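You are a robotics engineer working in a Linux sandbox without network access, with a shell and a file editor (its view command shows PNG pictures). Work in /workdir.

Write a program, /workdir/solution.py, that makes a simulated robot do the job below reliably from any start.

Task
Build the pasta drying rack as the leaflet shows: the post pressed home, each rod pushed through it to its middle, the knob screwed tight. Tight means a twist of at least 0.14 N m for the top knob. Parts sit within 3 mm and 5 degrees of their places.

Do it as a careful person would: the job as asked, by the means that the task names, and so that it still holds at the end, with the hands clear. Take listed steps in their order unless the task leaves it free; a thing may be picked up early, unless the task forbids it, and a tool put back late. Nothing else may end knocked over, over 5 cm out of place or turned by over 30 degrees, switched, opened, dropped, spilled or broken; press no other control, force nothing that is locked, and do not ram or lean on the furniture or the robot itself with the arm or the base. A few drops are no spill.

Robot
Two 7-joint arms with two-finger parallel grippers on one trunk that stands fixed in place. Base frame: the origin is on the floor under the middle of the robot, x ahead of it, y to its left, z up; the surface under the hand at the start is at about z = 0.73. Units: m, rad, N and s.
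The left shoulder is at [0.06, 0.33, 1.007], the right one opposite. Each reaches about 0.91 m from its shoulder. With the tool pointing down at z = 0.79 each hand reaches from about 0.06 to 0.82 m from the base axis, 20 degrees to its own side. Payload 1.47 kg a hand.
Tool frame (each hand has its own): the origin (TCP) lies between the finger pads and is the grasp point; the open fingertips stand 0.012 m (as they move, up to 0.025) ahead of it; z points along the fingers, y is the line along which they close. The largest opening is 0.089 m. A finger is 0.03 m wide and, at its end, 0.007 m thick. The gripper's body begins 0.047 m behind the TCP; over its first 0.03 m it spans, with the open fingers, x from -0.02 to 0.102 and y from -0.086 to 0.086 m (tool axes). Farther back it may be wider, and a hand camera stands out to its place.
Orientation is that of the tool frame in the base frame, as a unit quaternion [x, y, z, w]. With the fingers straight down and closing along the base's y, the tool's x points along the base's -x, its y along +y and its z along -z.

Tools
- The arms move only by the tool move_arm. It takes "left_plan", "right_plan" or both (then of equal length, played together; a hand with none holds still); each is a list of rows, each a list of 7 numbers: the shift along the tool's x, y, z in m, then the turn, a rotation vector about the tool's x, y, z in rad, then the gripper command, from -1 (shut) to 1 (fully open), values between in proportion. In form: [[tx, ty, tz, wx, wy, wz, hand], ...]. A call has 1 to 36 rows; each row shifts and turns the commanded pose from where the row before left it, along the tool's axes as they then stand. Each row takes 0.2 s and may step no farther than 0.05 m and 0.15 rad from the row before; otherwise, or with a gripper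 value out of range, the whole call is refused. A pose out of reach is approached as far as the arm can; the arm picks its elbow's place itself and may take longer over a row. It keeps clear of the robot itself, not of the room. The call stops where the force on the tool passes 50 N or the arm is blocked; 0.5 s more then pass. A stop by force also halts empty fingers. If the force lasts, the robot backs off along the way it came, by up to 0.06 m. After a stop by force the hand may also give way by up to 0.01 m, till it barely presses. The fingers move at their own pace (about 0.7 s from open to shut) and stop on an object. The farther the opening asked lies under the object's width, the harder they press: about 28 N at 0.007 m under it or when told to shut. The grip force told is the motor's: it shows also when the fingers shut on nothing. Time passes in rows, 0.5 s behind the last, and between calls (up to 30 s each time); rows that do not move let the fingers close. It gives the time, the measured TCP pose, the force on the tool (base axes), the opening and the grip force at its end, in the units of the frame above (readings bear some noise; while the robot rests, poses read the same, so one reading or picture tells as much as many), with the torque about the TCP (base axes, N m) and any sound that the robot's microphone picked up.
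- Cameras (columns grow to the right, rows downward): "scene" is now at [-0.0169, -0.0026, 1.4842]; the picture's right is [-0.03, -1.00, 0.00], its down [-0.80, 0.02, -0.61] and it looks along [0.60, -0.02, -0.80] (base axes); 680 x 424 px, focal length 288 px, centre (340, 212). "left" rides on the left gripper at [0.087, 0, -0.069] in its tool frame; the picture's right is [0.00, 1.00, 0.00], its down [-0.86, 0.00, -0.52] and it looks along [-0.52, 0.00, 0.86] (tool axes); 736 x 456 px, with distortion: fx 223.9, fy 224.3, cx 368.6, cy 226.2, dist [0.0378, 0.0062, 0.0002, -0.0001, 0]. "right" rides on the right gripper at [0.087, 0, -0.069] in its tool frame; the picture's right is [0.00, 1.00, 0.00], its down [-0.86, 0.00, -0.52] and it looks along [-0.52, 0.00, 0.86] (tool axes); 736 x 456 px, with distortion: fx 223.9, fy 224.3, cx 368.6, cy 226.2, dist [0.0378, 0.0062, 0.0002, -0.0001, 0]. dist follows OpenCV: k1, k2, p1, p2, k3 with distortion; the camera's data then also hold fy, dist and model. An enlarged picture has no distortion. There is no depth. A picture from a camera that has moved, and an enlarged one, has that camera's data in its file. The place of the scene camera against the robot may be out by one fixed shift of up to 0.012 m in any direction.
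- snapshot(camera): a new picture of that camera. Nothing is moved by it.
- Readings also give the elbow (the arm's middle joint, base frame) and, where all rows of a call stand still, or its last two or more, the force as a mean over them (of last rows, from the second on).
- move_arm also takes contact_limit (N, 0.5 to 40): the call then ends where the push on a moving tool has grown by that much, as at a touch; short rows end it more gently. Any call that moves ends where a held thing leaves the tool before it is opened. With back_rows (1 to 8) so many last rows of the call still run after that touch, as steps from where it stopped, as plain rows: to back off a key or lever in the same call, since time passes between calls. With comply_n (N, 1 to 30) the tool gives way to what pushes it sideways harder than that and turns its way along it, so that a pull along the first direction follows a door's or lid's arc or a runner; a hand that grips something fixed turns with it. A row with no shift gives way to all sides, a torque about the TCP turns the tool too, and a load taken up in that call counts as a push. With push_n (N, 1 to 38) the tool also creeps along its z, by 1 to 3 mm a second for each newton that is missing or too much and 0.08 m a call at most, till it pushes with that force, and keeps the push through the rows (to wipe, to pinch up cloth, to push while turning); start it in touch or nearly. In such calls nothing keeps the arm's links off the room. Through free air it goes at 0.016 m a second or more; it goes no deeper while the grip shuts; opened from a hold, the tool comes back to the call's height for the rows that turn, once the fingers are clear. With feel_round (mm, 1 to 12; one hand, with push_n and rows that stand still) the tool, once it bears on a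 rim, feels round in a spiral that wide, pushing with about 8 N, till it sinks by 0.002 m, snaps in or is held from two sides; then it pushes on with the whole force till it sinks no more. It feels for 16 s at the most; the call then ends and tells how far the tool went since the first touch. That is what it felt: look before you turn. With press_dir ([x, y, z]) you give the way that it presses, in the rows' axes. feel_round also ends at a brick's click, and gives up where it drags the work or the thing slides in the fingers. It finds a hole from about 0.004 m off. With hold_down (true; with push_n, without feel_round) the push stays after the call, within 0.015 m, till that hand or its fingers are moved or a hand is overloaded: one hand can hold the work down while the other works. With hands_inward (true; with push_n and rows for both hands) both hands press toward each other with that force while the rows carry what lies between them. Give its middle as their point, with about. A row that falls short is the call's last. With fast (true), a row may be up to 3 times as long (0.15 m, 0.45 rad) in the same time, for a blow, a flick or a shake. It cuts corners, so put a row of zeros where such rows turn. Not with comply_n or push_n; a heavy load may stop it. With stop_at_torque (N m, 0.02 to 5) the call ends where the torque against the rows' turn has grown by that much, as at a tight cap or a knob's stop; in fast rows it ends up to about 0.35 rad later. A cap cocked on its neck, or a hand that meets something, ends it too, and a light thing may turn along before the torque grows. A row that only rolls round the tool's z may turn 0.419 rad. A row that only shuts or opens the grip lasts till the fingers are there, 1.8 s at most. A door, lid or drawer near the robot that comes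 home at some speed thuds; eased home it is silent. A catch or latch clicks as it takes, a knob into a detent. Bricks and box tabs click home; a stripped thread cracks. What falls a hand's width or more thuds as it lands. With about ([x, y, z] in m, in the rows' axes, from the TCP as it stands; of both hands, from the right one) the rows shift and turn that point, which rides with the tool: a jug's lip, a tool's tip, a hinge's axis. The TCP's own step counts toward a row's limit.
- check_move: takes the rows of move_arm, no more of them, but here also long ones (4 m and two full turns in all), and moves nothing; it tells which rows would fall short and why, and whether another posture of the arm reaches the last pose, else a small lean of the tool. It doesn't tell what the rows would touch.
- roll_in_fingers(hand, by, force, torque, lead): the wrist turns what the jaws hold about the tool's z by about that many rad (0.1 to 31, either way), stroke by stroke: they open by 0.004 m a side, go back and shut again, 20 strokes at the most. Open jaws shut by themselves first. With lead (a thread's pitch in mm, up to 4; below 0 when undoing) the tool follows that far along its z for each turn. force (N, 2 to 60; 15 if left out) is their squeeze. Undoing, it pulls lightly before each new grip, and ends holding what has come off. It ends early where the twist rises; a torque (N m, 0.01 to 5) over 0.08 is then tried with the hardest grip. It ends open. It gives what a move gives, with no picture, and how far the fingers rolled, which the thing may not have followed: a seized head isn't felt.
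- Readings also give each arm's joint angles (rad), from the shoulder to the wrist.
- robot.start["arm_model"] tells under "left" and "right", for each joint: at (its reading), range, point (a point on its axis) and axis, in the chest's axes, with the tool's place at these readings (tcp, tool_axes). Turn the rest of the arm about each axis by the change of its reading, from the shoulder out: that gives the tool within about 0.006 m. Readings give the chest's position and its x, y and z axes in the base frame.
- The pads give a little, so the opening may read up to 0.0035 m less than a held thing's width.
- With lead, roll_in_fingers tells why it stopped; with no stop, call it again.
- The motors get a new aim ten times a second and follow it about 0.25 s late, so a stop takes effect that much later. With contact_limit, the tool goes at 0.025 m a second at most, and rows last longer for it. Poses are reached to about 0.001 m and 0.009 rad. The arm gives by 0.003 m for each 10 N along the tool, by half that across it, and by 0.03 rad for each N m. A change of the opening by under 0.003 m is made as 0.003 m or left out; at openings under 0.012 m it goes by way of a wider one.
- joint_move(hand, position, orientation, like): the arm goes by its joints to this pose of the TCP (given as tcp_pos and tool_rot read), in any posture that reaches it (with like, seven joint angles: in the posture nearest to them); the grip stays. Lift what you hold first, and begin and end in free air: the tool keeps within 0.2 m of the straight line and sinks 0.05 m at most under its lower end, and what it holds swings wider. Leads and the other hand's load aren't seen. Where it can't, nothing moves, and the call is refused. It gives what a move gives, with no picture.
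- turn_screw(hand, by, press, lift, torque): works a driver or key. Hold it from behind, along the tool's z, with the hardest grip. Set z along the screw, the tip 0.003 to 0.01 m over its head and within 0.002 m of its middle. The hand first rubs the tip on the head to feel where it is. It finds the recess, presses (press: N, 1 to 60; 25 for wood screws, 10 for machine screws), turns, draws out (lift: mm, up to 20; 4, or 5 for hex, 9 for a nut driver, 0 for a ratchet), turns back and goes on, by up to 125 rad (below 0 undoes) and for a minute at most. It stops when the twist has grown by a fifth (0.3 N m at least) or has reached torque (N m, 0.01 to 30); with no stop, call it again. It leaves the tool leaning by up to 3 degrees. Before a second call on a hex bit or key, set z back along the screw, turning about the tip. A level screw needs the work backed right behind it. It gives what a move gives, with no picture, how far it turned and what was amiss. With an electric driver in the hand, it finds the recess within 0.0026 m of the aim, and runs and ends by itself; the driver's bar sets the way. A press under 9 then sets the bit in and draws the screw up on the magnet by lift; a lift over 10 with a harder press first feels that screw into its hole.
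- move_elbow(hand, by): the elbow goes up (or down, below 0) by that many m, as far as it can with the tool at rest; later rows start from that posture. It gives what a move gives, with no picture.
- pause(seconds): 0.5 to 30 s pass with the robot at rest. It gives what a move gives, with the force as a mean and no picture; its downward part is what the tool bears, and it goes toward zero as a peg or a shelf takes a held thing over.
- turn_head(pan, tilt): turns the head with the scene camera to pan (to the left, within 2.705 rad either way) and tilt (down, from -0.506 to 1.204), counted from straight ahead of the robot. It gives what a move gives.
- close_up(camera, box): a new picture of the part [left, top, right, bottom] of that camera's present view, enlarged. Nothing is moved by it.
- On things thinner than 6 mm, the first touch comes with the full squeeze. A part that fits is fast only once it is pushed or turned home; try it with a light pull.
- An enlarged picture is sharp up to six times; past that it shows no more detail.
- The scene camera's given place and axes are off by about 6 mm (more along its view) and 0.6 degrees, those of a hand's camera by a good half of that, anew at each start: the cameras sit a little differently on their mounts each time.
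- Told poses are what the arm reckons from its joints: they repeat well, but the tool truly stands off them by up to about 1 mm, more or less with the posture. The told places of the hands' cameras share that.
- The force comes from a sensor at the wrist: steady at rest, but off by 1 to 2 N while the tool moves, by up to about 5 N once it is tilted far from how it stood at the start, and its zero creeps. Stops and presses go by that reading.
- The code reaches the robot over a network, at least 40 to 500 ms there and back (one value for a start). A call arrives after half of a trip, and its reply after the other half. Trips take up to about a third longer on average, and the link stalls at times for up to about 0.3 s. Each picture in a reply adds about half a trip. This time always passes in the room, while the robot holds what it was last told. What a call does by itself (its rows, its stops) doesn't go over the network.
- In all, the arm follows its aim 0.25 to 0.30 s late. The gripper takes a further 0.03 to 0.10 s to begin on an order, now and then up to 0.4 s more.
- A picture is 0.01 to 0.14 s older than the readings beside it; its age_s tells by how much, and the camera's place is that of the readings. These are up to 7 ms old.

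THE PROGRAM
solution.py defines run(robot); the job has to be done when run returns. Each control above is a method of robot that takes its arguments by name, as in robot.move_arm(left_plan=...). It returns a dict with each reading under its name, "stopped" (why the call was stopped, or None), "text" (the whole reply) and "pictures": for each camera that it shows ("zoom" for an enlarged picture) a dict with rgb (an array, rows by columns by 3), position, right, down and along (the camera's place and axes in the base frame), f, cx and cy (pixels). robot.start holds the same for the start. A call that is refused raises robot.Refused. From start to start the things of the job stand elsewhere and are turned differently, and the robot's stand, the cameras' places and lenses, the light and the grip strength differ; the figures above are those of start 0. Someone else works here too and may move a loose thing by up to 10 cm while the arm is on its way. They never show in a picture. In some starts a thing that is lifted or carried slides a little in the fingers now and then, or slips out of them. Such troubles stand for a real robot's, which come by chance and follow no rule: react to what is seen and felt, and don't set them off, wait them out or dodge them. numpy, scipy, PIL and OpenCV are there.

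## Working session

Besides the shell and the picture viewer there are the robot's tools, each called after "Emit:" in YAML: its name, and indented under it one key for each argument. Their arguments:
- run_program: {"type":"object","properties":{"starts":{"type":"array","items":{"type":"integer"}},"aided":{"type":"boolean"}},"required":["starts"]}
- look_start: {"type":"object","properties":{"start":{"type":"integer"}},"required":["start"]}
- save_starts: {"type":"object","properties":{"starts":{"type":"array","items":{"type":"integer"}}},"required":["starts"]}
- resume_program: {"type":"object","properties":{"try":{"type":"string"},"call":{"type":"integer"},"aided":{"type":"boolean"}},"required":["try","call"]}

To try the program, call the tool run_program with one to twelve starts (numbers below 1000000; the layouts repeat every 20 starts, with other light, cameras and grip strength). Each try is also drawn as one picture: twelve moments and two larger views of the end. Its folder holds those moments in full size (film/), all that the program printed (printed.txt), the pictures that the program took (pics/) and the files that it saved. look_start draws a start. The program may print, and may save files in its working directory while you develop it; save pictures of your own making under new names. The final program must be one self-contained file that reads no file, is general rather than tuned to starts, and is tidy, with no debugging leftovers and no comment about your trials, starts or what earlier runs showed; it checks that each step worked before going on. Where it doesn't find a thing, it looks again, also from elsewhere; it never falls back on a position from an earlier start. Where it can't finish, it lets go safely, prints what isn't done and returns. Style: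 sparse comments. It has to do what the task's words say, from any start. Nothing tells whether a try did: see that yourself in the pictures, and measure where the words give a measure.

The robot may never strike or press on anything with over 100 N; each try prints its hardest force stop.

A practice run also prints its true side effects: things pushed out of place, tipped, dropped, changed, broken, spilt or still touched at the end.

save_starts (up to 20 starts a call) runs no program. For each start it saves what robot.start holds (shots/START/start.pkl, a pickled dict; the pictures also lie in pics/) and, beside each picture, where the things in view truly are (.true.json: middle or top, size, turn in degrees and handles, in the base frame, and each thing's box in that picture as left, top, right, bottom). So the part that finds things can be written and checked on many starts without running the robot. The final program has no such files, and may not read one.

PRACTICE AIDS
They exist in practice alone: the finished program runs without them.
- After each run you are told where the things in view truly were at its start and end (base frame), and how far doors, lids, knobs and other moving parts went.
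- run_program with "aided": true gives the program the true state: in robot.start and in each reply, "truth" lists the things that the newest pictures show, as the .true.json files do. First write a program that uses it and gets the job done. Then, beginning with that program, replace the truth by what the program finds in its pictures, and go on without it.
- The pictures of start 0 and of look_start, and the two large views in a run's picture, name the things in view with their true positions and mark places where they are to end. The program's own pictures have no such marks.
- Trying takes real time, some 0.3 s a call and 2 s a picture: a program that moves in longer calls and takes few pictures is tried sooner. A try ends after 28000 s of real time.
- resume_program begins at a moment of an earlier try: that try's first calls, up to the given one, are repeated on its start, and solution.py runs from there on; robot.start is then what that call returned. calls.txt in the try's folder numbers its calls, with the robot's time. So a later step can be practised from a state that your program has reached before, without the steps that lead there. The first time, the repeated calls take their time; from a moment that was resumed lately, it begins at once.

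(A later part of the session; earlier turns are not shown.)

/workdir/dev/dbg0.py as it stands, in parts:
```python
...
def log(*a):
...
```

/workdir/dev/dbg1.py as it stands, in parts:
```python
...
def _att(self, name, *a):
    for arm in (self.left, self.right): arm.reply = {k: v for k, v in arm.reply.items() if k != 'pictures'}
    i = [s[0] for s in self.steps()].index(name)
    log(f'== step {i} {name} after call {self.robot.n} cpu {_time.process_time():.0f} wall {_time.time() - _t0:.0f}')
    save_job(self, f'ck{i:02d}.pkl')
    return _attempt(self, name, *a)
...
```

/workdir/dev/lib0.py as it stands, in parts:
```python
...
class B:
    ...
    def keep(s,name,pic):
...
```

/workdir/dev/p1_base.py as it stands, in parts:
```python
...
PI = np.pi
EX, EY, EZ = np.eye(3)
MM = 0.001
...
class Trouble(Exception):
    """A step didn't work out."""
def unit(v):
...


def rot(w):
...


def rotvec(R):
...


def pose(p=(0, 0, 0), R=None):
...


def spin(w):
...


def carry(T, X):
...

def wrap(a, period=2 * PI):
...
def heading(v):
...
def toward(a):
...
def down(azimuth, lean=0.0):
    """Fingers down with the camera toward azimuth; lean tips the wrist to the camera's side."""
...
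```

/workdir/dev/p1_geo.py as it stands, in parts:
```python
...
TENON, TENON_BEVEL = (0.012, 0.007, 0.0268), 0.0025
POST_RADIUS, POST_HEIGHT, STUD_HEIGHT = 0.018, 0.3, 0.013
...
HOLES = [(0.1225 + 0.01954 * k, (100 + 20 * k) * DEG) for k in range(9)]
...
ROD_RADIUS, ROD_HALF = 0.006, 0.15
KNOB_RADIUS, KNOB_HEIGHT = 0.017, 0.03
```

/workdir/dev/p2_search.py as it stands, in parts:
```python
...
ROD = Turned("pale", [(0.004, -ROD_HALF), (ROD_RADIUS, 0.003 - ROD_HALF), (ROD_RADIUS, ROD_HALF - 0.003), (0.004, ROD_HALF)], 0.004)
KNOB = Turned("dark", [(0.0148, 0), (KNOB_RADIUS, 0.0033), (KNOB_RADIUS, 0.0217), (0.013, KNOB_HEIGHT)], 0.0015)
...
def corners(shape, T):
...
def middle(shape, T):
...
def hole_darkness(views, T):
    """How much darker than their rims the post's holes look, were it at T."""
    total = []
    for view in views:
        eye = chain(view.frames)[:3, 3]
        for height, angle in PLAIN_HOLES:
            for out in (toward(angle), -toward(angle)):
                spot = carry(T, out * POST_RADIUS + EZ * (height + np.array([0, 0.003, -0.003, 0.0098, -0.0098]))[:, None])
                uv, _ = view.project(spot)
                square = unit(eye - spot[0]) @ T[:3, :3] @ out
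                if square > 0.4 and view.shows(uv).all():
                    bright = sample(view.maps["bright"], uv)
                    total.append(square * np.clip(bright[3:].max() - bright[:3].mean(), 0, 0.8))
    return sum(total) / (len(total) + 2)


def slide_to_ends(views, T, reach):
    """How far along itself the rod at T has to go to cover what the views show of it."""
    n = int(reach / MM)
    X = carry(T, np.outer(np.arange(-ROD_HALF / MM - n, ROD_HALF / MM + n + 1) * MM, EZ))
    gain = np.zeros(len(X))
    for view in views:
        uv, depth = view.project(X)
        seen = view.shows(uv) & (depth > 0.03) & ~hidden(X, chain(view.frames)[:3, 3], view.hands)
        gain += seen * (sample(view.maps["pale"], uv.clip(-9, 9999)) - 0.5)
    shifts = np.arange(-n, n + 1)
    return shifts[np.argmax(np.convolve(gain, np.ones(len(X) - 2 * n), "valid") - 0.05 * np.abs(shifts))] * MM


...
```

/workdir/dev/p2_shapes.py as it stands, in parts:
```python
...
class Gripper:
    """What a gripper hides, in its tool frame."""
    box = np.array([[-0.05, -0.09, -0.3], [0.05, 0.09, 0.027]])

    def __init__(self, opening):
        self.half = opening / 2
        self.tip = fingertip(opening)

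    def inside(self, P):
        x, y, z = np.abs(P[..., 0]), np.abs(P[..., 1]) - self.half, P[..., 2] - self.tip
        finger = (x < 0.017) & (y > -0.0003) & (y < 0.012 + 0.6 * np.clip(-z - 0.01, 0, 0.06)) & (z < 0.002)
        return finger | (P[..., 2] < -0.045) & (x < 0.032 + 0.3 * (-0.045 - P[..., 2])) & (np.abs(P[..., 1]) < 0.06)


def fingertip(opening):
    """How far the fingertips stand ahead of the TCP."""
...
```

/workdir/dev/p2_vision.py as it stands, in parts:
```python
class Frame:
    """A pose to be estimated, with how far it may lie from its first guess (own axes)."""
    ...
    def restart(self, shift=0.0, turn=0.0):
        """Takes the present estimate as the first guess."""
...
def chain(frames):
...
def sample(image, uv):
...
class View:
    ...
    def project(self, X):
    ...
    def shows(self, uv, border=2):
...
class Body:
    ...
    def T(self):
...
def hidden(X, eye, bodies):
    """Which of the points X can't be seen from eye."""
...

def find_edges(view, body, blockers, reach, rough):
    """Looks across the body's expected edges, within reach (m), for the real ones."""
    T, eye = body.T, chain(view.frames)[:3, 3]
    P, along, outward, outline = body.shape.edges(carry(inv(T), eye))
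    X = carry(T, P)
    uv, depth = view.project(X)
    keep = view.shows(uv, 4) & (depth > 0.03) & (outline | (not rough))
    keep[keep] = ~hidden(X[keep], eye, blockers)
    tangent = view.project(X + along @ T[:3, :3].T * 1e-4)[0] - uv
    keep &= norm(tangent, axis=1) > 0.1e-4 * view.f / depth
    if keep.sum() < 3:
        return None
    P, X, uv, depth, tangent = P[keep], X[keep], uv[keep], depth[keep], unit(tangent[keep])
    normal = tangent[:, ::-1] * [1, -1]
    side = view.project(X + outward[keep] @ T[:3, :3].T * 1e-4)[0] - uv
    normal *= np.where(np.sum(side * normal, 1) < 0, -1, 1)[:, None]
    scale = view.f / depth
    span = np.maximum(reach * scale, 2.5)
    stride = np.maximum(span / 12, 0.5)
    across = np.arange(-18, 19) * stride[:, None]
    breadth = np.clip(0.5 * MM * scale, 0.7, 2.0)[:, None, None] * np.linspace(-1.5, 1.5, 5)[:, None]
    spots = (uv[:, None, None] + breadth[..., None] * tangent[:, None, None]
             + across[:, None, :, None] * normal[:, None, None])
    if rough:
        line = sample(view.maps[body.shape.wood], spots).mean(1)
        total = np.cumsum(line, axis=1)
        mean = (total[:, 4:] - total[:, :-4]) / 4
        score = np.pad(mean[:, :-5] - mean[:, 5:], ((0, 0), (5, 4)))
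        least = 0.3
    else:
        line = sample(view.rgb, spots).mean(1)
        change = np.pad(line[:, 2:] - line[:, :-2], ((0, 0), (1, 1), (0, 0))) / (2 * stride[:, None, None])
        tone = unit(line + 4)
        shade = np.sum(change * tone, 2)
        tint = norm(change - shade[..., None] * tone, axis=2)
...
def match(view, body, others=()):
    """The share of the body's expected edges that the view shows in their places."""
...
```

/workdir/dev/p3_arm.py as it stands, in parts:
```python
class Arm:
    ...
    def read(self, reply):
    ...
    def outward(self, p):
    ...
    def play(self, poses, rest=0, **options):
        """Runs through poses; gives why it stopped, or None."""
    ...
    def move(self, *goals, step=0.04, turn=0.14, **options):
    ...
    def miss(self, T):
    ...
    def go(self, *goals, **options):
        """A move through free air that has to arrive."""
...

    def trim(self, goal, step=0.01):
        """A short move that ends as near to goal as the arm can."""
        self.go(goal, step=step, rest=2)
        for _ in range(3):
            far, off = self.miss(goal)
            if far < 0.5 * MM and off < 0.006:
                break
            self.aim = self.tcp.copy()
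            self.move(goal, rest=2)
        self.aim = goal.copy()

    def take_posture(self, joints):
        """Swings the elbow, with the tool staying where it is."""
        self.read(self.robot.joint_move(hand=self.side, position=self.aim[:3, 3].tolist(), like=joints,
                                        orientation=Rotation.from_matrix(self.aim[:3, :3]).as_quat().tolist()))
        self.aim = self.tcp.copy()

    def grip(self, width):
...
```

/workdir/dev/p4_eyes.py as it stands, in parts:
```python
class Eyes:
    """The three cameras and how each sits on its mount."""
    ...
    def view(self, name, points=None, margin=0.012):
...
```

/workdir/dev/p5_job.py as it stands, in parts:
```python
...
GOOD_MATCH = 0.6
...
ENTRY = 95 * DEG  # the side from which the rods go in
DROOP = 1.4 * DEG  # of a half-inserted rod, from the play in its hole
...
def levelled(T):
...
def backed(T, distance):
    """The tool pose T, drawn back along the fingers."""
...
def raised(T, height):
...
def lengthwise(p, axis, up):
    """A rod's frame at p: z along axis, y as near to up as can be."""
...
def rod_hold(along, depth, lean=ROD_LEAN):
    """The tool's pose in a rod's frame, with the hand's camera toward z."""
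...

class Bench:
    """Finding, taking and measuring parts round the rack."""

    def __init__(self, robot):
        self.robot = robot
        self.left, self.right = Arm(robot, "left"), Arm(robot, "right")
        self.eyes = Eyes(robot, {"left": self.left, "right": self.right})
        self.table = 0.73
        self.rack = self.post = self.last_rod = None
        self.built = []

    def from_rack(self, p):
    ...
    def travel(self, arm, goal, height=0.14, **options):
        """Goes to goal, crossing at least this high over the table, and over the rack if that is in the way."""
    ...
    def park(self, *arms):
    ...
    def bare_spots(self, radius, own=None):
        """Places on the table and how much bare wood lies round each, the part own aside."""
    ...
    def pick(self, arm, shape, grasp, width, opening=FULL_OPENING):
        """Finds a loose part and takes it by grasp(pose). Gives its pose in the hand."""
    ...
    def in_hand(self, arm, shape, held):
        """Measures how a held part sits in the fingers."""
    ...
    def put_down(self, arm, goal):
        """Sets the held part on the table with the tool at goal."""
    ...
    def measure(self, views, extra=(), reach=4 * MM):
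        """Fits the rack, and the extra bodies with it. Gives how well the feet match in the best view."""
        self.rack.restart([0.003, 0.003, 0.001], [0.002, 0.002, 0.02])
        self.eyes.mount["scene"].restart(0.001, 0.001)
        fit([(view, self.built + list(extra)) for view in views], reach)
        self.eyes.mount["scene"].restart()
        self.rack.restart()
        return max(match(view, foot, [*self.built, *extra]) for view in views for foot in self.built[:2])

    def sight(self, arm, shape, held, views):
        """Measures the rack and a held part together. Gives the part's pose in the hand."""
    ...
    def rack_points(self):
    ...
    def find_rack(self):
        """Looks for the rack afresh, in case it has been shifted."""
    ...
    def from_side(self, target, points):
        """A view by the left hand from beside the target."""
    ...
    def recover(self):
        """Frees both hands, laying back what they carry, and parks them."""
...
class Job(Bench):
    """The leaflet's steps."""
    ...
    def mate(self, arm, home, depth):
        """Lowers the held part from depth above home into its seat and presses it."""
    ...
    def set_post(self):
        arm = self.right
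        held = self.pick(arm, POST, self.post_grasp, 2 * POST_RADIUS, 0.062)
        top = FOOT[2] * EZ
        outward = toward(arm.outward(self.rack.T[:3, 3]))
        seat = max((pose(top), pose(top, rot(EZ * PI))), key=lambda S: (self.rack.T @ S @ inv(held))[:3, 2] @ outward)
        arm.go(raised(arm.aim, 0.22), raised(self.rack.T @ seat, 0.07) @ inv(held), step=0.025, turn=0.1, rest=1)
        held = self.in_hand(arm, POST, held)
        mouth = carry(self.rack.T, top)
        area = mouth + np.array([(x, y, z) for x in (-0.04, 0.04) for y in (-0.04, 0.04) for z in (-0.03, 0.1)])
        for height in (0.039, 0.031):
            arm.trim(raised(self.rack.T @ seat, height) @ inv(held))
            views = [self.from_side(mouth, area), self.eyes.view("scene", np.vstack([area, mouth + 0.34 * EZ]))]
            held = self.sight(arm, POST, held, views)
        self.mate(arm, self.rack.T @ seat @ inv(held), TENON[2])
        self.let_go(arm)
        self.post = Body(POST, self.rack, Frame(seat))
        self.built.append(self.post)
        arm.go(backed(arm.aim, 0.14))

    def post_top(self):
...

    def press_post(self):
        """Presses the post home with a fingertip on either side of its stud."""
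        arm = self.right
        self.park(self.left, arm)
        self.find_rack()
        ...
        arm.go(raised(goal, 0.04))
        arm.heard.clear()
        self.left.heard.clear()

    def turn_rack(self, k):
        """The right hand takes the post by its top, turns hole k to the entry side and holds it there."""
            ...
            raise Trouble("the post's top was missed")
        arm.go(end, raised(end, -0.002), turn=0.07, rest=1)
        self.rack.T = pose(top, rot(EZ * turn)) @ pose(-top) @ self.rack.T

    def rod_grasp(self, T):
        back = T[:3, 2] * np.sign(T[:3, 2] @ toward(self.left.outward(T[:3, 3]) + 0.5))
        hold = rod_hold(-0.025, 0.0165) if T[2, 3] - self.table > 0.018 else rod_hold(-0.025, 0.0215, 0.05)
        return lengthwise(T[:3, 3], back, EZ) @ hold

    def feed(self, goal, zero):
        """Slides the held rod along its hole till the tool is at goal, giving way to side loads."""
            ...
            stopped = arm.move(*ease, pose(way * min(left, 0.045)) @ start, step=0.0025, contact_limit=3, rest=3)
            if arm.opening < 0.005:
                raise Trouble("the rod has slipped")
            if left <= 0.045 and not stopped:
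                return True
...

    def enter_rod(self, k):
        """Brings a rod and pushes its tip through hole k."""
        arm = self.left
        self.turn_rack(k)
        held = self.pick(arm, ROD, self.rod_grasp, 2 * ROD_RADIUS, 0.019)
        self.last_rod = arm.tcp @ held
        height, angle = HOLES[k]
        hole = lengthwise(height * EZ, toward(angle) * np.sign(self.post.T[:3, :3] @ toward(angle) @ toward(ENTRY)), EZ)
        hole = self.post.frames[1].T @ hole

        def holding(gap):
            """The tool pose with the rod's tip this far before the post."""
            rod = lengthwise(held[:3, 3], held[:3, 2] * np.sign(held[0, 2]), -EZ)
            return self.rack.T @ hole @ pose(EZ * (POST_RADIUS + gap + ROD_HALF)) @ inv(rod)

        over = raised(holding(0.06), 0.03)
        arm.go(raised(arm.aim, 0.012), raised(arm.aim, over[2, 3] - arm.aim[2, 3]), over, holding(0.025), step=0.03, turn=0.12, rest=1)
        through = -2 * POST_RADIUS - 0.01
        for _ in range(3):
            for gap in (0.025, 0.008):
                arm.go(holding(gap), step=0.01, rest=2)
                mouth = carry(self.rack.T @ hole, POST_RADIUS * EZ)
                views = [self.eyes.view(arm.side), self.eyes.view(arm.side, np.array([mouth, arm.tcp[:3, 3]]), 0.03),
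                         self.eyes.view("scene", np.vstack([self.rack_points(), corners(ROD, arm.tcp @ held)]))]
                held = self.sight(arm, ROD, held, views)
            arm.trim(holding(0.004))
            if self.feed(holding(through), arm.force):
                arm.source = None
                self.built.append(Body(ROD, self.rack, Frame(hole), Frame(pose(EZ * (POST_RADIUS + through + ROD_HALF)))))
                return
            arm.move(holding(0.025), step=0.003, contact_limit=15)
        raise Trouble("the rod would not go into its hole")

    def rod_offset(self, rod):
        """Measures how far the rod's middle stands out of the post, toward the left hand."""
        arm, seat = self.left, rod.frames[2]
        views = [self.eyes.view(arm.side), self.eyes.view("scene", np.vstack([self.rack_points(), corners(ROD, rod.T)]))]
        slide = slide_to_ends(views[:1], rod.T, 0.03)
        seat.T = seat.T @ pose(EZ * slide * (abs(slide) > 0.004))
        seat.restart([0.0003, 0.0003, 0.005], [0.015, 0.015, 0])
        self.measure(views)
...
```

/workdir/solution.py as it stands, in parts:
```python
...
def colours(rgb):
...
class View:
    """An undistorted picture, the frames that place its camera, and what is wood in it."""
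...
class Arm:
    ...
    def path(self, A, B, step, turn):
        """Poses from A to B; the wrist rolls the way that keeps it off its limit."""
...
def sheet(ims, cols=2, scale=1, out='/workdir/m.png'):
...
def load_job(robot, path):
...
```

View /workdir/m.png

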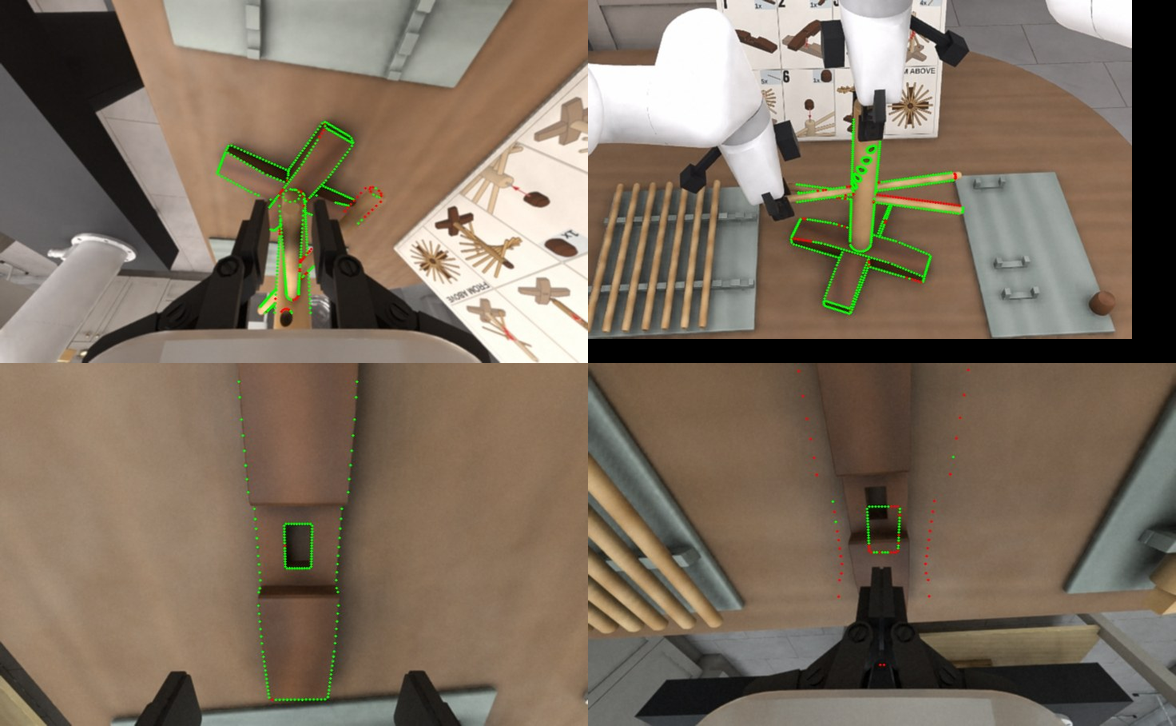

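```bash
cd /workdir && grep -n 'pic' runs/015_start7/log.txt | tail -8; ls runs/015_start7/pics | tail -20; python3 - <<'EOF'
import sys,glob,json
sys.path.insert(0,'/workdir')
from solution import *
fs=sorted(glob.glob('runs/015_start7/pics/*.png'))
print(fs[-8:])
EOF
```

```text
272:#207 pic67 left
273:#208 pic68 scene
283:#216 pic69 left
284:#217 pic70 scene
291:#222 pic71 left
292:#223 pic72 scene
300:#229 pic73 left
301:#230 pic74 scene
233_zoom.json
233_zoom.png
234_zoom.json
234_zoom.png
244_zoom.json
244_zoom.png
245_zoom.json
245_zoom.png
254_zoom.json
254_zoom.png
255_zoom.json
255_zoom.png
260_zoom.json
260_zoom.png
261_zoom.json
261_zoom.png
268_zoom.json
268_zoom.png
269_zoom.json
269_zoom.png
['runs/015_start7/pics/244_zoom.png', 'runs/015_start7/pics/245_zoom.png', 'runs/015_start7/pics/254_zoom.png', 'runs/015_start7/pics/255_zoom.png', 'runs/015_start7/pics/260_zoom.png', 'runs/015_start7/pics/261_zoom.png', 'runs/015_start7/pics/268_zoom.png', 'runs/015_start7/pics/269_zoom.png']
```

```bash
cd /workdir && python3 - <<'EOF'
import sys,glob,json,pickle
sys.path.insert(0,'/workdir')
from solution import *
job=load_job(None,'runs/015_start7/ck07.pkl')
rgb=cv2.imread('runs/015_start7/pics/254_zoom.png')[...,::-1]
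c=colours(rgb)-job.eyes.table['left']
print(job.eyes.table)
pic=dict(rgb=rgb,f=1,cx=0,cy=0)
v=View(pic,[],job.eyes.table['left'])
a=rgb[130:430,230:530]
ims=[a]+[np.dstack([v.maps[k][130:430,230:530]*255]*3).astype(np.uint8) for k in ('pale','dark')]
sheet([cv2.resize(i,None,fx=1.6,fy=1.6) for i in ims],3)
EOF
```

```text
{'scene': array([4.6016, 0.0032, 0.4891], dtype=float32), 'right': array([ 4.6788, -0.0029,  0.5096], dtype=float32), 'left': array([ 4.9513, -0.0111,  0.5228], dtype=float32)}
```

View /workdir/m.png

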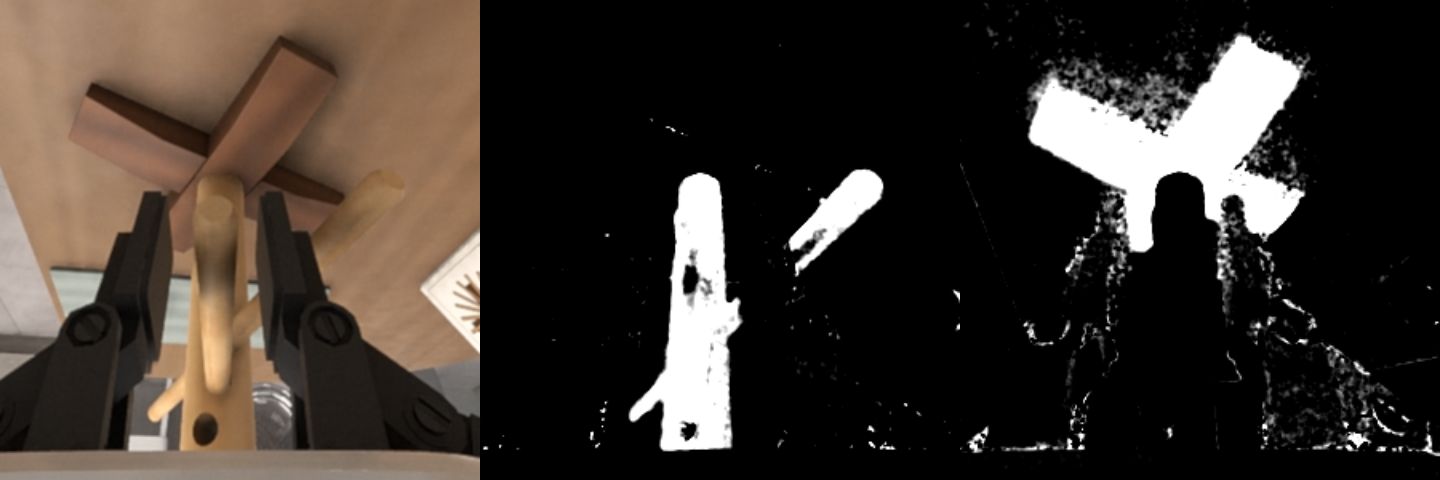

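```bash
cd /workdir && python3 - <<'EOF'
import re,glob,numpy as np
from scipy.spatial.transform import Rotation as R
print(open('runs/015_start7/calls.txt').read().splitlines()[154:159])
P=[]
for f in glob.glob('runs/015*/log.txt')+glob.glob('runs/008*/log.txt'):
    L=open(f).read().splitlines()
    for i,l in enumerate(L):
        if l.startswith('  trim'):
            ps=[];j=i-1
            while j>=0 and re.search(r' [LR] n=\d+ +p=',L[j]) and len(ps)<4:
                ps.append(eval(re.search(r'p=(\[.*?\])',L[j]).group(1)))
                if ' n=3 ' not in L[j]: break
                j-=1
            if len(ps)==4: P.append(np.array(ps[::-1])*1000)
P=np.array(P);print(len(P))
D=np.diff(P,axis=1)
print('step rms',np.sqrt((D**2).mean((0,1))))
print('corr of consecutive steps',(D[:,1:]*D[:,:-1]).sum()/np.sqrt((D[:,1:]**2).sum()*(D[:,:-1]**2).sum()))
print('corr lag2',(D[:,2]*D[:,0]).sum()/np.sqrt((D[:,2]**2).sum()*(D[:,0]**2).sum()))
EOF
```

```text
['155 256.7 s move_arm', '156 258.2 s move_arm', '157 259.5 s move_arm', '158 260.8 s move_arm', '159 265.6 s move_arm']
16
step rms [0.7709572  0.7213991  0.78594423]
corr of consecutive steps -0.6195212024977583
corr lag2 0.12251317907132309
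```

```bash
cd /workdir && python3 - <<'EOF'
def sub(path, a, b, n=1):
    s = open(path).read()
    assert a in s, (path, a)
    open(path, 'w').write(s.replace(a, b, n))
def cut(path, a, b, new):
    s = open(path).read()
    i = s.index(a); j = s.index(b, i) if b else len(s)
    open(path, 'w').write(s[:i] + new + s[j:])

cut('dev/p3_arm.py', "    def trim(", "    def take_posture", '''    def trim(self, goal, step=0.01):
        """A short move that ends as near to goal as the arm can."""
        self.go(goal, step=step, rest=2)
        for _ in range(2):
            far, off = self.miss(goal)
            if far < 0.8 * MM and off < 0.008:
                break
            D = inv(goal) @ self.tcp
            self.aim = goal @ pose(0.6 * D[:3, 3], rot(0.6 * rotvec(D[:3, :3])))
            self.move(goal, rest=2)

''')
sub('dev/p2_vision.py', "def find_edges(", '''def in_line(X, eye, bodies):
    """Which of the points X have one of the bodies before or behind them."""
    return hidden(X + 0.4 * unit(X - eye), eye, bodies)


def find_edges(''')
sub('dev/p2_vision.py', "    tangent = view.project(X + along", '''    if rough:
        alike = [other for other in blockers if other is not body and other.shape.wood == body.shape.wood]
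        keep[keep] = ~in_line(X[keep], eye, alike)
    tangent = view.project(X + along''')
sub('dev/p2_shapes.py', '''    """What a gripper hides, in its tool frame."""
''', '''    """What a gripper hides, in its tool frame."""
    wood = None
''')
sub('dev/p2_search.py', "def slide_to_ends(views, T, reach):", "def slide_to_ends(views, T, reach, others=()):")
sub('dev/p2_search.py', '''        seen = view.shows(uv) & (depth > 0.03) & ~hidden(X, chain(view.frames)[:3, 3], view.hands)
        gain += seen * (sample(view.maps["pale"], uv.clip(-9, 9999)) - 0.5)
''', '''        eye = chain(view.frames)[:3, 3]
        seen = view.shows(uv) & (depth > 0.03) & ~hidden(X, eye, view.hands) & ~in_line(X, eye, others)
        gain += seen * (sample(view.maps["pale"], uv.clip(-9, 9999)) - 0.5)
''')
J = 'dev/p5_job.py'
sub(J, '''        self.rack.restart([0.003, 0.003, 0.001], [0.002, 0.002, 0.02])
''', '''        self.rack.T = levelled(raised(self.rack.T, self.table - self.rack.T[2, 3]))
        self.rack.restart([0.003, 0.003, 0.001], [0.002, 0.002, 0.03])
''')
sub(J, '''        self.mate(arm, self.rack.T @ seat @ inv(held), TENON[2])
''', '''        arm.heard.clear()
        self.mate(arm, self.rack.T @ seat @ inv(held), TENON[2])
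''')
cut(J, "    def press_post(", "    def turn_rack", '''    def post_is_home(self):
        sounds = [line for line in self.right.heard if "snap" in line or "pop" in line]
        return bool(sounds) and "snap" in sounds[-1]

    def press_post(self):
        """Unless it has snapped in, presses the post with a fingertip on either side of its stud."""
        arm = self.right
        self.park(self.left, arm)
        self.find_rack()
        for _ in range(2):
            if self.post_is_home():
                return
            arm.width = 0.018
            goal = pose(self.post_top() + fingertip(arm.width) * EZ, down(ENTRY - PI))
            self.travel(arm, raised(goal, 0.025), rest=1)
            arm.move(raised(goal, -0.005), step=0.004, contact_limit=4)
            arm.play([arm.aim] * 14, push_n=38)
            proud = arm.tcp[2, 3] - goal[2, 3]
            arm.aim, arm.width = arm.tcp.copy(), 0.024
            arm.go(raised(goal, 0.04))
        if proud > 3.5 * MM and not self.post_is_home():
            raise Trouble("the post will not go home")

''')
sub(J, "        arm.go(end, raised(end, -0.002), turn=0.07, rest=1)\n", "        arm.move(end, raised(end, -0.002), turn=0.07, rest=1)\n")
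sub(J, "hold = rod_hold(-0.025, 0.0165) if T[2, 3] - self.table > 0.018 else rod_hold(-0.025, 0.0215, 0.05)",
       "in_comb = abs(T[2, 3] - self.table - 0.024) < 0.006\n        hold = rod_hold(-0.025, 0.0165) if in_comb else rod_hold(-0.025, 0.0215, 0.12)")
sub(J, '''            if arm.opening < 0.005:
                raise Trouble("the rod has slipped")
''', '''            if arm.opening < 0.008:
                break
''')
cut(J, "    def enter_rod(", None, '''    def enter_rod(self, k):
        """Brings a rod and pushes its tip through hole k."""
        arm = self.left
        held = self.pick(arm, ROD, self.rod_grasp, 2 * ROD_RADIUS, 0.019)
        lay, self.last_rod = arm.tcp @ held, None
        height, angle = HOLES[k]
        hole = lengthwise(height * EZ, toward(angle) * np.sign(self.post.T[:3, :3] @ toward(angle) @ toward(ENTRY)), EZ)
        hole = self.post.frames[1].T @ hole

        def holding(gap):
            """The tool pose with the rod's tip this far before the post."""
            rod = lengthwise(held[:3, 3], held[:3, 2] * np.sign(held[0, 2]), -EZ)
            return self.rack.T @ hole @ pose(EZ * (POST_RADIUS + gap + ROD_HALF)) @ inv(rod)

        over = raised(holding(0.06), 0.03)
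        arm.go(raised(arm.aim, 0.012), raised(arm.aim, over[2, 3] - arm.aim[2, 3]), over, holding(0.035), step=0.03, turn=0.12)
        for _ in range(3):
            for gap in (0.025, 0.008):
                arm.go(holding(gap), step=0.01, rest=2)
                mouth = carry(self.rack.T @ hole, POST_RADIUS * EZ)
                views = [self.eyes.view(arm.side), self.eyes.view(arm.side, np.array([mouth, arm.tcp[:3, 3]]), 0.03),
                         self.eyes.view("scene", np.vstack([self.rack_points(), corners(ROD, arm.tcp @ held)]))]
                held = self.sight(arm, ROD, held, views)
            arm.trim(holding(0.004))
            self.feed(holding(-2 * POST_RADIUS - 0.008), arm.force)
            offset = (inv(self.rack.T @ hole) @ arm.tcp @ held)[2, 3]
            if offset < ROD_HALF - (0.012 if arm.opening > 0.008 else 0):
                arm.source, self.last_rod = None, lay
                self.built.append(Body(ROD, self.rack, Frame(hole), Frame(hanging(offset))))
                return
            if arm.opening < 0.008:
                raise Trouble("the rod has slipped")
            arm.move(holding(0.025), step=0.003, contact_limit=15)
        raise Trouble("the rod would not go into its hole")

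    def rod_offset(self, rod):
        """Measures how far the rod's middle stands out of the post, toward the left hand."""
        seat, others = rod.frames[2], [body for body in self.built if body is not rod]
        area = np.vstack([self.rack_points(), corners(ROD, rod.T)])
        views = [self.eyes.view(self.left.side), self.eyes.view("scene", area, 0.03)]
        slide = slide_to_ends(views, rod.T, 0.06, others[2:])
        seat.T = seat.T @ pose(EZ * slide * (abs(slide) > 0.004))
        seat.restart([0.0003, 0.0003, 0.005], [0.015, 0.015, 0])
        self.measure(views)
        seat.restart()
        share = max(match(view, rod, others) for view in views)
        if share < 0.3:
            self.built.remove(rod)
        if share < GOOD_MATCH:
            raise Trouble("the rod is not where it was left")
        return seat.T[2, 3]

    def centre_rod(self, rod):
        """Takes the rod by its end and pushes it to its middle."""
        arm, seat, end = self.left, rod.frames[2], ROD_HALF - 0.025
        hold, clear = rod_hold(end, 0.008), rod_hold(end + 0.07, 0.008)
        for _ in range(6):
            arm.grip(0.028)
            arm.go(rod.T @ clear, rod.T @ pose((-0.05, 0.04, 0)) @ clear, step=0.025, rest=1)
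            offset = self.rod_offset(rod)
            if abs(offset) < 1.3 * MM:
                return
            axis = chain(rod.frames[:2])
            lying = axis @ hanging(offset)
            arm.go(lying @ clear, lying @ hold, step=0.025, rest=3)
            zero, held = arm.force, inv(arm.tcp) @ lying
            held[1, 3] -= carry(held, end * EZ)[1]
            if abs(arm.grip(0) - 2 * ROD_RADIUS) > 0.003:
                continue
            if offset > 2 * POST_RADIUS:
                arm.go(raised(axis @ pose(EZ * offset) @ inv(held), 0.001), step=0.002, rest=3)
            self.feed(axis @ inv(held), zero)
            seat.T = hanging((inv(axis) @ arm.tcp @ held)[2, 3])
        raise Trouble("the rod would not go to its middle")

    def set_rod(self, k):
        self.turn_rack(k)
        if len(self.built) == 3 + k:
            self.enter_rod(k)
        self.centre_rod(self.built[-1])

    def knob_grasp(self, T):
        """From above; leaning if the rack's rods are near, and so as to right the knob if it lies aslant."""
        centre = middle(KNOB, T)
        lean = np.clip(6 * (0.27 - norm(self.from_rack(centre))), 0, 0.5)
        azimuth = heading(self.from_rack(centre)) if lean else self.right.outward(centre)
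        if not lean and T[2, 2] < 0.99:
            azimuth += wrap(heading(T[:3, 2]) + PI / 2 - azimuth, PI)
        R = down(azimuth, lean)
        return pose(centre + 0.005 * EZ - 0.01 * R[:, 2], R)

    def fetch_knob(self):
        """Gets the knob into the right hand, in line with the fingers. Gives its pose there."""
        arm = self.right
        for _ in range(3):
            held = self.pick(arm, KNOB, self.knob_grasp, 2 * KNOB_RADIUS, 0.06)
            if held[2, 2] < -0.997:
                return held
            centre = middle(KNOB, arm.tcp @ held)
            cells, room = self.bare_spots(0.06)
            reach = norm((cells - arm.shoulder)[:, :2], axis=1)
            cost = np.maximum(0.31 - norm(self.from_rack(cells), axis=1), 0) + np.maximum(np.abs(reach - 0.45) - 0.15, 0)
            spot = cells[np.argmax(room - cost - 0.05 * norm(cells - centre, axis=1))]
            arm.go(backed(arm.aim, 0.08))
            self.put_down(arm, pose(spot + KNOB_HEIGHT / 2 * EZ - centre) @ arm.source)
        raise Trouble("the knob will not stand upright")

    def set_knob(self):
        arm = self.right
        self.recover()
        self.find_rack()
        held = self.fetch_knob()
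        R = down(ENTRY - PI + 0.9)

        def holding(height):
            return pose(self.post_top() + height * EZ - R @ held[:3, 3], R)

        self.travel(arm, holding(0.04), 0.42, step=0.03, rest=1)
        held = self.in_hand(arm, KNOB, held)
        area = self.post_top() + np.array([(x, y, z) for x in (-0.03, 0.03) for y in (-0.03, 0.03) for z in (-0.08, 0.06)])
        for height in (0.024, 0.017):
            arm.trim(holding(height))
            held = self.sight(arm, KNOB, held, [self.from_side(self.post_top(), area), self.eyes.view("scene", area), self.eyes.view("scene", self.rack_points())])
        arm.trim(holding(0.015))
        arm.move(holding(0.0), step=0.0015, contact_limit=3)

    def steps(self):
        yield "lay the lower foot", self.set_lower_foot, ()
        yield "fit the cross foot", self.set_cross_foot, ()
        yield "stand the post in the feet", self.set_post, ()
        yield "press the post home", self.press_post, ()
        for k in range(len(HOLES)):
            yield f"rod {k + 1}", self.set_rod, (k,)
        yield "screw on the knob", self.set_knob, ()

    def attempt(self, name, step, arguments):
        for again in range(3):
            try:
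                if again:
                    self.recover()
                if again and self.rack:
                    self.find_rack()
                step(*arguments)
                return True
            except (Trouble, self.robot.Refused) as trouble:
                print(f"{name}: {trouble}")
        return False

    def work(self, first=0):
        steps = list(self.steps())[first:]
        while steps and self.attempt(*steps[0]):
            steps.pop(0)
        if steps:
            print("not done:", ", ".join(name for name, _, _ in steps))


def run(robot):
    Job(robot).work()
''')
sub(J, "class Bench:", '''def hanging(offset):
    """A loose rod's pose in its hole, with its middle this far out."""
    return spin(EX * DROOP * (offset > POST_RADIUS)) @ pose(EZ * offset)


class Bench:''')
sub(J, '''        self.eyes = Eyes(''', '''        self.left.heard = self.right.heard
        self.eyes = Eyes(''')
sub('dev/dbg1.py', "    for arm in (self.left, self.right): arm.reply", "    for arm in (self.left, self.right): arm.reply")
EOF
dev/build.sh dev
```

```text
(no output)
```

Emit:
run_program:
  starts: [7,0,1,6]
  aided: true

```text
start 7: the program ran to its end; ended at 849 s after 495 calls; force stops 0; side effects: none; picture: runs/016_start7/film.png
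truly, at the start (base frame, m): lower rack foot middle [0.52, -0.096, 0.745], turned -89.0 degrees; notched cross foot middle [0.516, -0.421, 0.753], turned -90.0 degrees; drying rod middle [0.49, 0.364, 0.754], turned 0.0 degrees; drying rod middle [0.49, 0.334, 0.754], turned 0.0 degrees; drying rod middle [0.49, 0.304, 0.754], turned 0.0 degrees; drying rod middle [0.49, 0.274, 0.754], turned 0.0 degrees; drying rod middle [0.49, 0.244, 0.754], turned 0.0 degrees; drying rod middle [0.49, 0.214, 0.754], turned 0.0 degrees; drying rod middle [0.49, 0.186, 0.754], turned 0.0 degrees; drying rod middle [0.49, 0.154, 0.754], turned 0.0 degrees; drying rod middle [0.49, 0.124, 0.754], turned 0.0 degrees; drilled post middle [0.479, -0.328, 0.762], turned -90.0 degrees; top knob middle [0.349, -0.452, 0.753], turned -105.0 degrees; post board middle [0.476, -0.366, 0.744], turned -90.0 degrees; rod board middle [0.49, 0.245, 0.741], turned -90.0 degrees; pasta rack leaflet middle [0.854, -0.044, 0.863], turned -91.0 degrees
truly, at the end (base frame, m): lower rack foot middle [0.489, -0.066, 0.745], turned -140.0 degrees; notched cross foot middle [0.489, -0.066, 0.745], turned -139.0 degrees; drying rod middle [0.49, 0.366, 0.754], turned -1.0 degrees; drying rod middle [0.488, 0.336, 0.754], turned 0.0 degrees; drying rod middle [0.489, -0.065, 0.999], turned 78.0 degrees; drying rod middle [0.489, -0.066, 0.979], turned 58.0 degrees; drying rod middle [0.489, -0.066, 0.96], turned 39.0 degrees; drying rod middle [0.489, -0.066, 0.94], turned 19.0 degrees; drying rod middle [0.489, -0.066, 0.921], turned -2.0 degrees; drying rod middle [0.49, -0.066, 0.901], turned -22.0 degrees; drying rod middle [0.489, -0.065, 0.882], turned -42.0 degrees; drilled post middle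 [0.489, -0.066, 0.903], turned -140.0 degrees; top knob middle [0.349, -0.453, 0.753], turned -105.0 degrees; post board middle [0.476, -0.366, 0.744], turned -90.0 degrees; rod board middle [0.49, 0.245, 0.741], turned -90.0 degrees
rod 7: the rack is not where it was
rod 8: the rack is not where it was
rod 8: the rack can't be made out
rod 8: the rack can't be made out
not done: rod 8, rod 9, screw on the knob

start 0: the program ran to its end; ended at 151 s after 82 calls; force stops 0; side effects: none; picture: runs/016_start0/film.png
truly, at the start (base frame, m): lower rack foot middle [0.62, -0.104, 0.745], turned -96.0 degrees; notched cross foot middle [0.637, -0.467, 0.751], turned 111.0 degrees; drying rod middle [0.59, 0.364, 0.754], turned 0.0 degrees; drying rod middle [0.59, 0.334, 0.754], turned 0.0 degrees; drying rod middle [0.59, 0.304, 0.754], turned 0.0 degrees; drying rod middle [0.59, 0.274, 0.754], turned 0.0 degrees; drying rod middle [0.59, 0.244, 0.754], turned 0.0 degrees; drying rod middle [0.59, 0.214, 0.754], turned 0.0 degrees; drying rod middle [0.59, 0.186, 0.754], turned 0.0 degrees; drying rod middle [0.59, 0.154, 0.754], turned 0.0 degrees; drying rod middle [0.59, 0.124, 0.754], turned 0.0 degrees; drilled post middle [0.608, -0.307, 0.762], turned -90.0 degrees; top knob middle [0.426, -0.388, 0.75], turned 50.0 degrees; rod board middle [0.59, 0.245, 0.741], turned -90.0 degrees; post board middle [0.605, -0.345, 0.744], turned -90.0 degrees
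truly, at the end (base frame, m): lower rack foot middle [0.56, -0.061, 0.745], turned 175.0 degrees; notched cross foot middle [0.637, -0.467, 0.751], turned 111.0 degrees; drying rod middle [0.59, 0.364, 0.754], turned 0.0 degrees; drying rod middle [0.59, 0.334, 0.754], turned 0.0 degrees; drying rod middle [0.59, 0.304, 0.754], turned 0.0 degrees; drying rod middle [0.59, 0.274, 0.754], turned 0.0 degrees; drying rod middle [0.59, 0.244, 0.754], turned 0.0 degrees; drying rod middle [0.59, 0.214, 0.754], turned 0.0 degrees; drying rod middle [0.59, 0.186, 0.754], turned 0.0 degrees; drying rod middle [0.59, 0.154, 0.754], turned 0.0 degrees; drying rod middle [0.59, 0.124, 0.754], turned 0.0 degrees; drilled post middle [0.608, -0.307, 0.762], turned -90.0 degrees; top knob middle [0.426, -0.388, 0.75], turned 50.0 degrees; rod board middle [0.59, 0.245, 0.741], turned -90.0 degrees; post board middle [0.605, -0.345, 0.744], turned -90.0 degrees
lay the lower foot: the right hand fell short by 0.036 m (stopped in row 13 (right hand): the held thing left the tool; the commanded pose is now the measured one)
lay the lower foot: the right hand fell short by 0.023 m (out of reach)
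lay the lower foot: the right hand fell short by 0.054 m (out of reach)
not done: lay the lower foot, fit the cross foot, stand the post in the feet, press the post home, rod 1, rod 2, rod 3, rod 4, rod 5, rod 6, rod 7, rod 8, rod 9, screw on the knob

start 1: the program ran to its end; ended at 879 s after 499 calls; force stops 0; side effects: none; picture: runs/016_start1/film.png
truly, at the start (base frame, m): lower rack foot middle [0.477, 0.029, 0.745], turned -97.0 degrees; notched cross foot middle [0.507, -0.374, 0.751], turned -54.0 degrees; drying rod middle [0.44, 0.464, 0.754], turned 0.0 degrees; drying rod middle [0.44, 0.434, 0.754], turned 0.0 degrees; drying rod middle [0.44, 0.404, 0.754], turned 0.0 degrees; drying rod middle [0.44, 0.374, 0.754], turned 0.0 degrees; drying rod middle [0.44, 0.344, 0.754], turned 0.0 degrees; drying rod middle [0.44, 0.314, 0.754], turned 0.0 degrees; drying rod middle [0.44, 0.286, 0.754], turned 0.0 degrees; drying rod middle [0.44, 0.254, 0.754], turned 0.0 degrees; drying rod middle [0.44, 0.224, 0.754], turned 0.0 degrees; drilled post middle [0.458, -0.207, 0.762], turned -90.0 degrees; top knob middle [0.289, -0.147, 0.753], turned -88.0 degrees; rod board middle [0.44, 0.345, 0.741], turned -90.0 degrees; post board middle [0.455, -0.245, 0.744], turned -90.0 degrees
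truly, at the end (base frame, m): lower rack foot middle [0.471, 0.037, 0.745], turned 42.0 degrees; notched cross foot middle [0.471, 0.037, 0.745], turned -137.0 degrees; drying rod middle [0.44, 0.466, 0.754], turned 0.0 degrees; drying rod middle [0.44, 0.436, 0.754], turned 0.0 degrees; drying rod middle [0.471, 0.037, 0.999], turned 81.0 degrees; drying rod middle [0.471, 0.037, 0.979], turned 61.0 degrees; drying rod middle [0.471, 0.037, 0.96], turned 41.0 degrees; drying rod middle [0.471, 0.037, 0.94], turned 21.0 degrees; drying rod middle [0.471, 0.037, 0.921], turned 1.0 degrees; drying rod middle [0.472, 0.036, 0.901], turned -19.0 degrees; drying rod middle [0.472, 0.036, 0.882], turned -39.0 degrees; drilled post middle [0.471, 0.037, 0.903], turned -138.0 degrees; top knob middle [0.289, -0.147, 0.753], turned -88.0 degrees; rod board middle [0.44, 0.345, 0.741], turned -90.0 degrees; post board middle [0.455, -0.245, 0.744], turned -90.0 degrees
rod 8: the rack is not where it was
rod 8: the rack can't be made out
rod 8: the rack can't be made out
not done: rod 8, rod 9, screw on the knob

start 6: the program ran to its end; ended at 1069 s after 668 calls; force stops 0; side effects: pasta knob is still touched; picture: runs/016_start6/film.png
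truly, at the start (base frame, m): lower rack foot middle [0.569, 0.055, 0.745], turned -95.0 degrees; notched cross foot middle [0.468, -0.363, 0.75], turned -90.0 degrees; drying rod middle [0.54, 0.464, 0.754], turned 0.0 degrees; drying rod middle [0.54, 0.434, 0.754], turned 0.0 degrees; drying rod middle [0.54, 0.404, 0.754], turned 0.0 degrees; drying rod middle [0.54, 0.374, 0.754], turned 0.0 degrees; drying rod middle [0.54, 0.344, 0.754], turned 0.0 degrees; drying rod middle [0.54, 0.314, 0.754], turned 0.0 degrees; drying rod middle [0.54, 0.286, 0.754], turned 0.0 degrees; drying rod middle [0.54, 0.254, 0.754], turned 0.0 degrees; drying rod middle [0.54, 0.224, 0.754], turned 0.0 degrees; drilled post middle [0.558, -0.207, 0.762], turned -90.0 degrees; top knob middle [0.581, -0.265, 0.753], turned -2.0 degrees; rod board middle [0.54, 0.345, 0.741], turned -90.0 degrees; post board middle [0.555, -0.245, 0.744], turned -90.0 degrees
truly, at the end (base frame, m): lower rack foot middle [0.508, 0.03, 0.745], turned 17.0 degrees; notched cross foot middle [0.508, 0.03, 0.745], turned -162.0 degrees; drying rod middle [0.508, 0.03, 1.038], turned 97.0 degrees; drying rod middle [0.508, 0.031, 1.018], turned 77.0 degrees; drying rod middle [0.508, 0.029, 0.999], turned 57.0 degrees; drying rod middle [0.509, 0.031, 0.979], turned 36.0 degrees; drying rod middle [0.508, 0.03, 0.96], turned 16.0 degrees; drying rod middle [0.508, 0.03, 0.94], turned -4.0 degrees; drying rod middle [0.508, 0.03, 0.921], turned -23.0 degrees; drying rod middle [0.508, 0.031, 0.901], turned -45.0 degrees; drying rod middle [0.508, 0.031, 0.882], turned -65.0 degrees; drilled post middle [0.508, 0.03, 0.903], turned -163.0 degrees; top knob middle [0.508, 0.03, 1.082], turned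 -42.0 degrees
rod 5: the left hand fell short by 0.162 m (stopped in row 5 (left hand): the held thing left the tool; the commanded pose is now the measured one)
rod 6: the rack is not where it was
rod 7: the rack is not where it was
```

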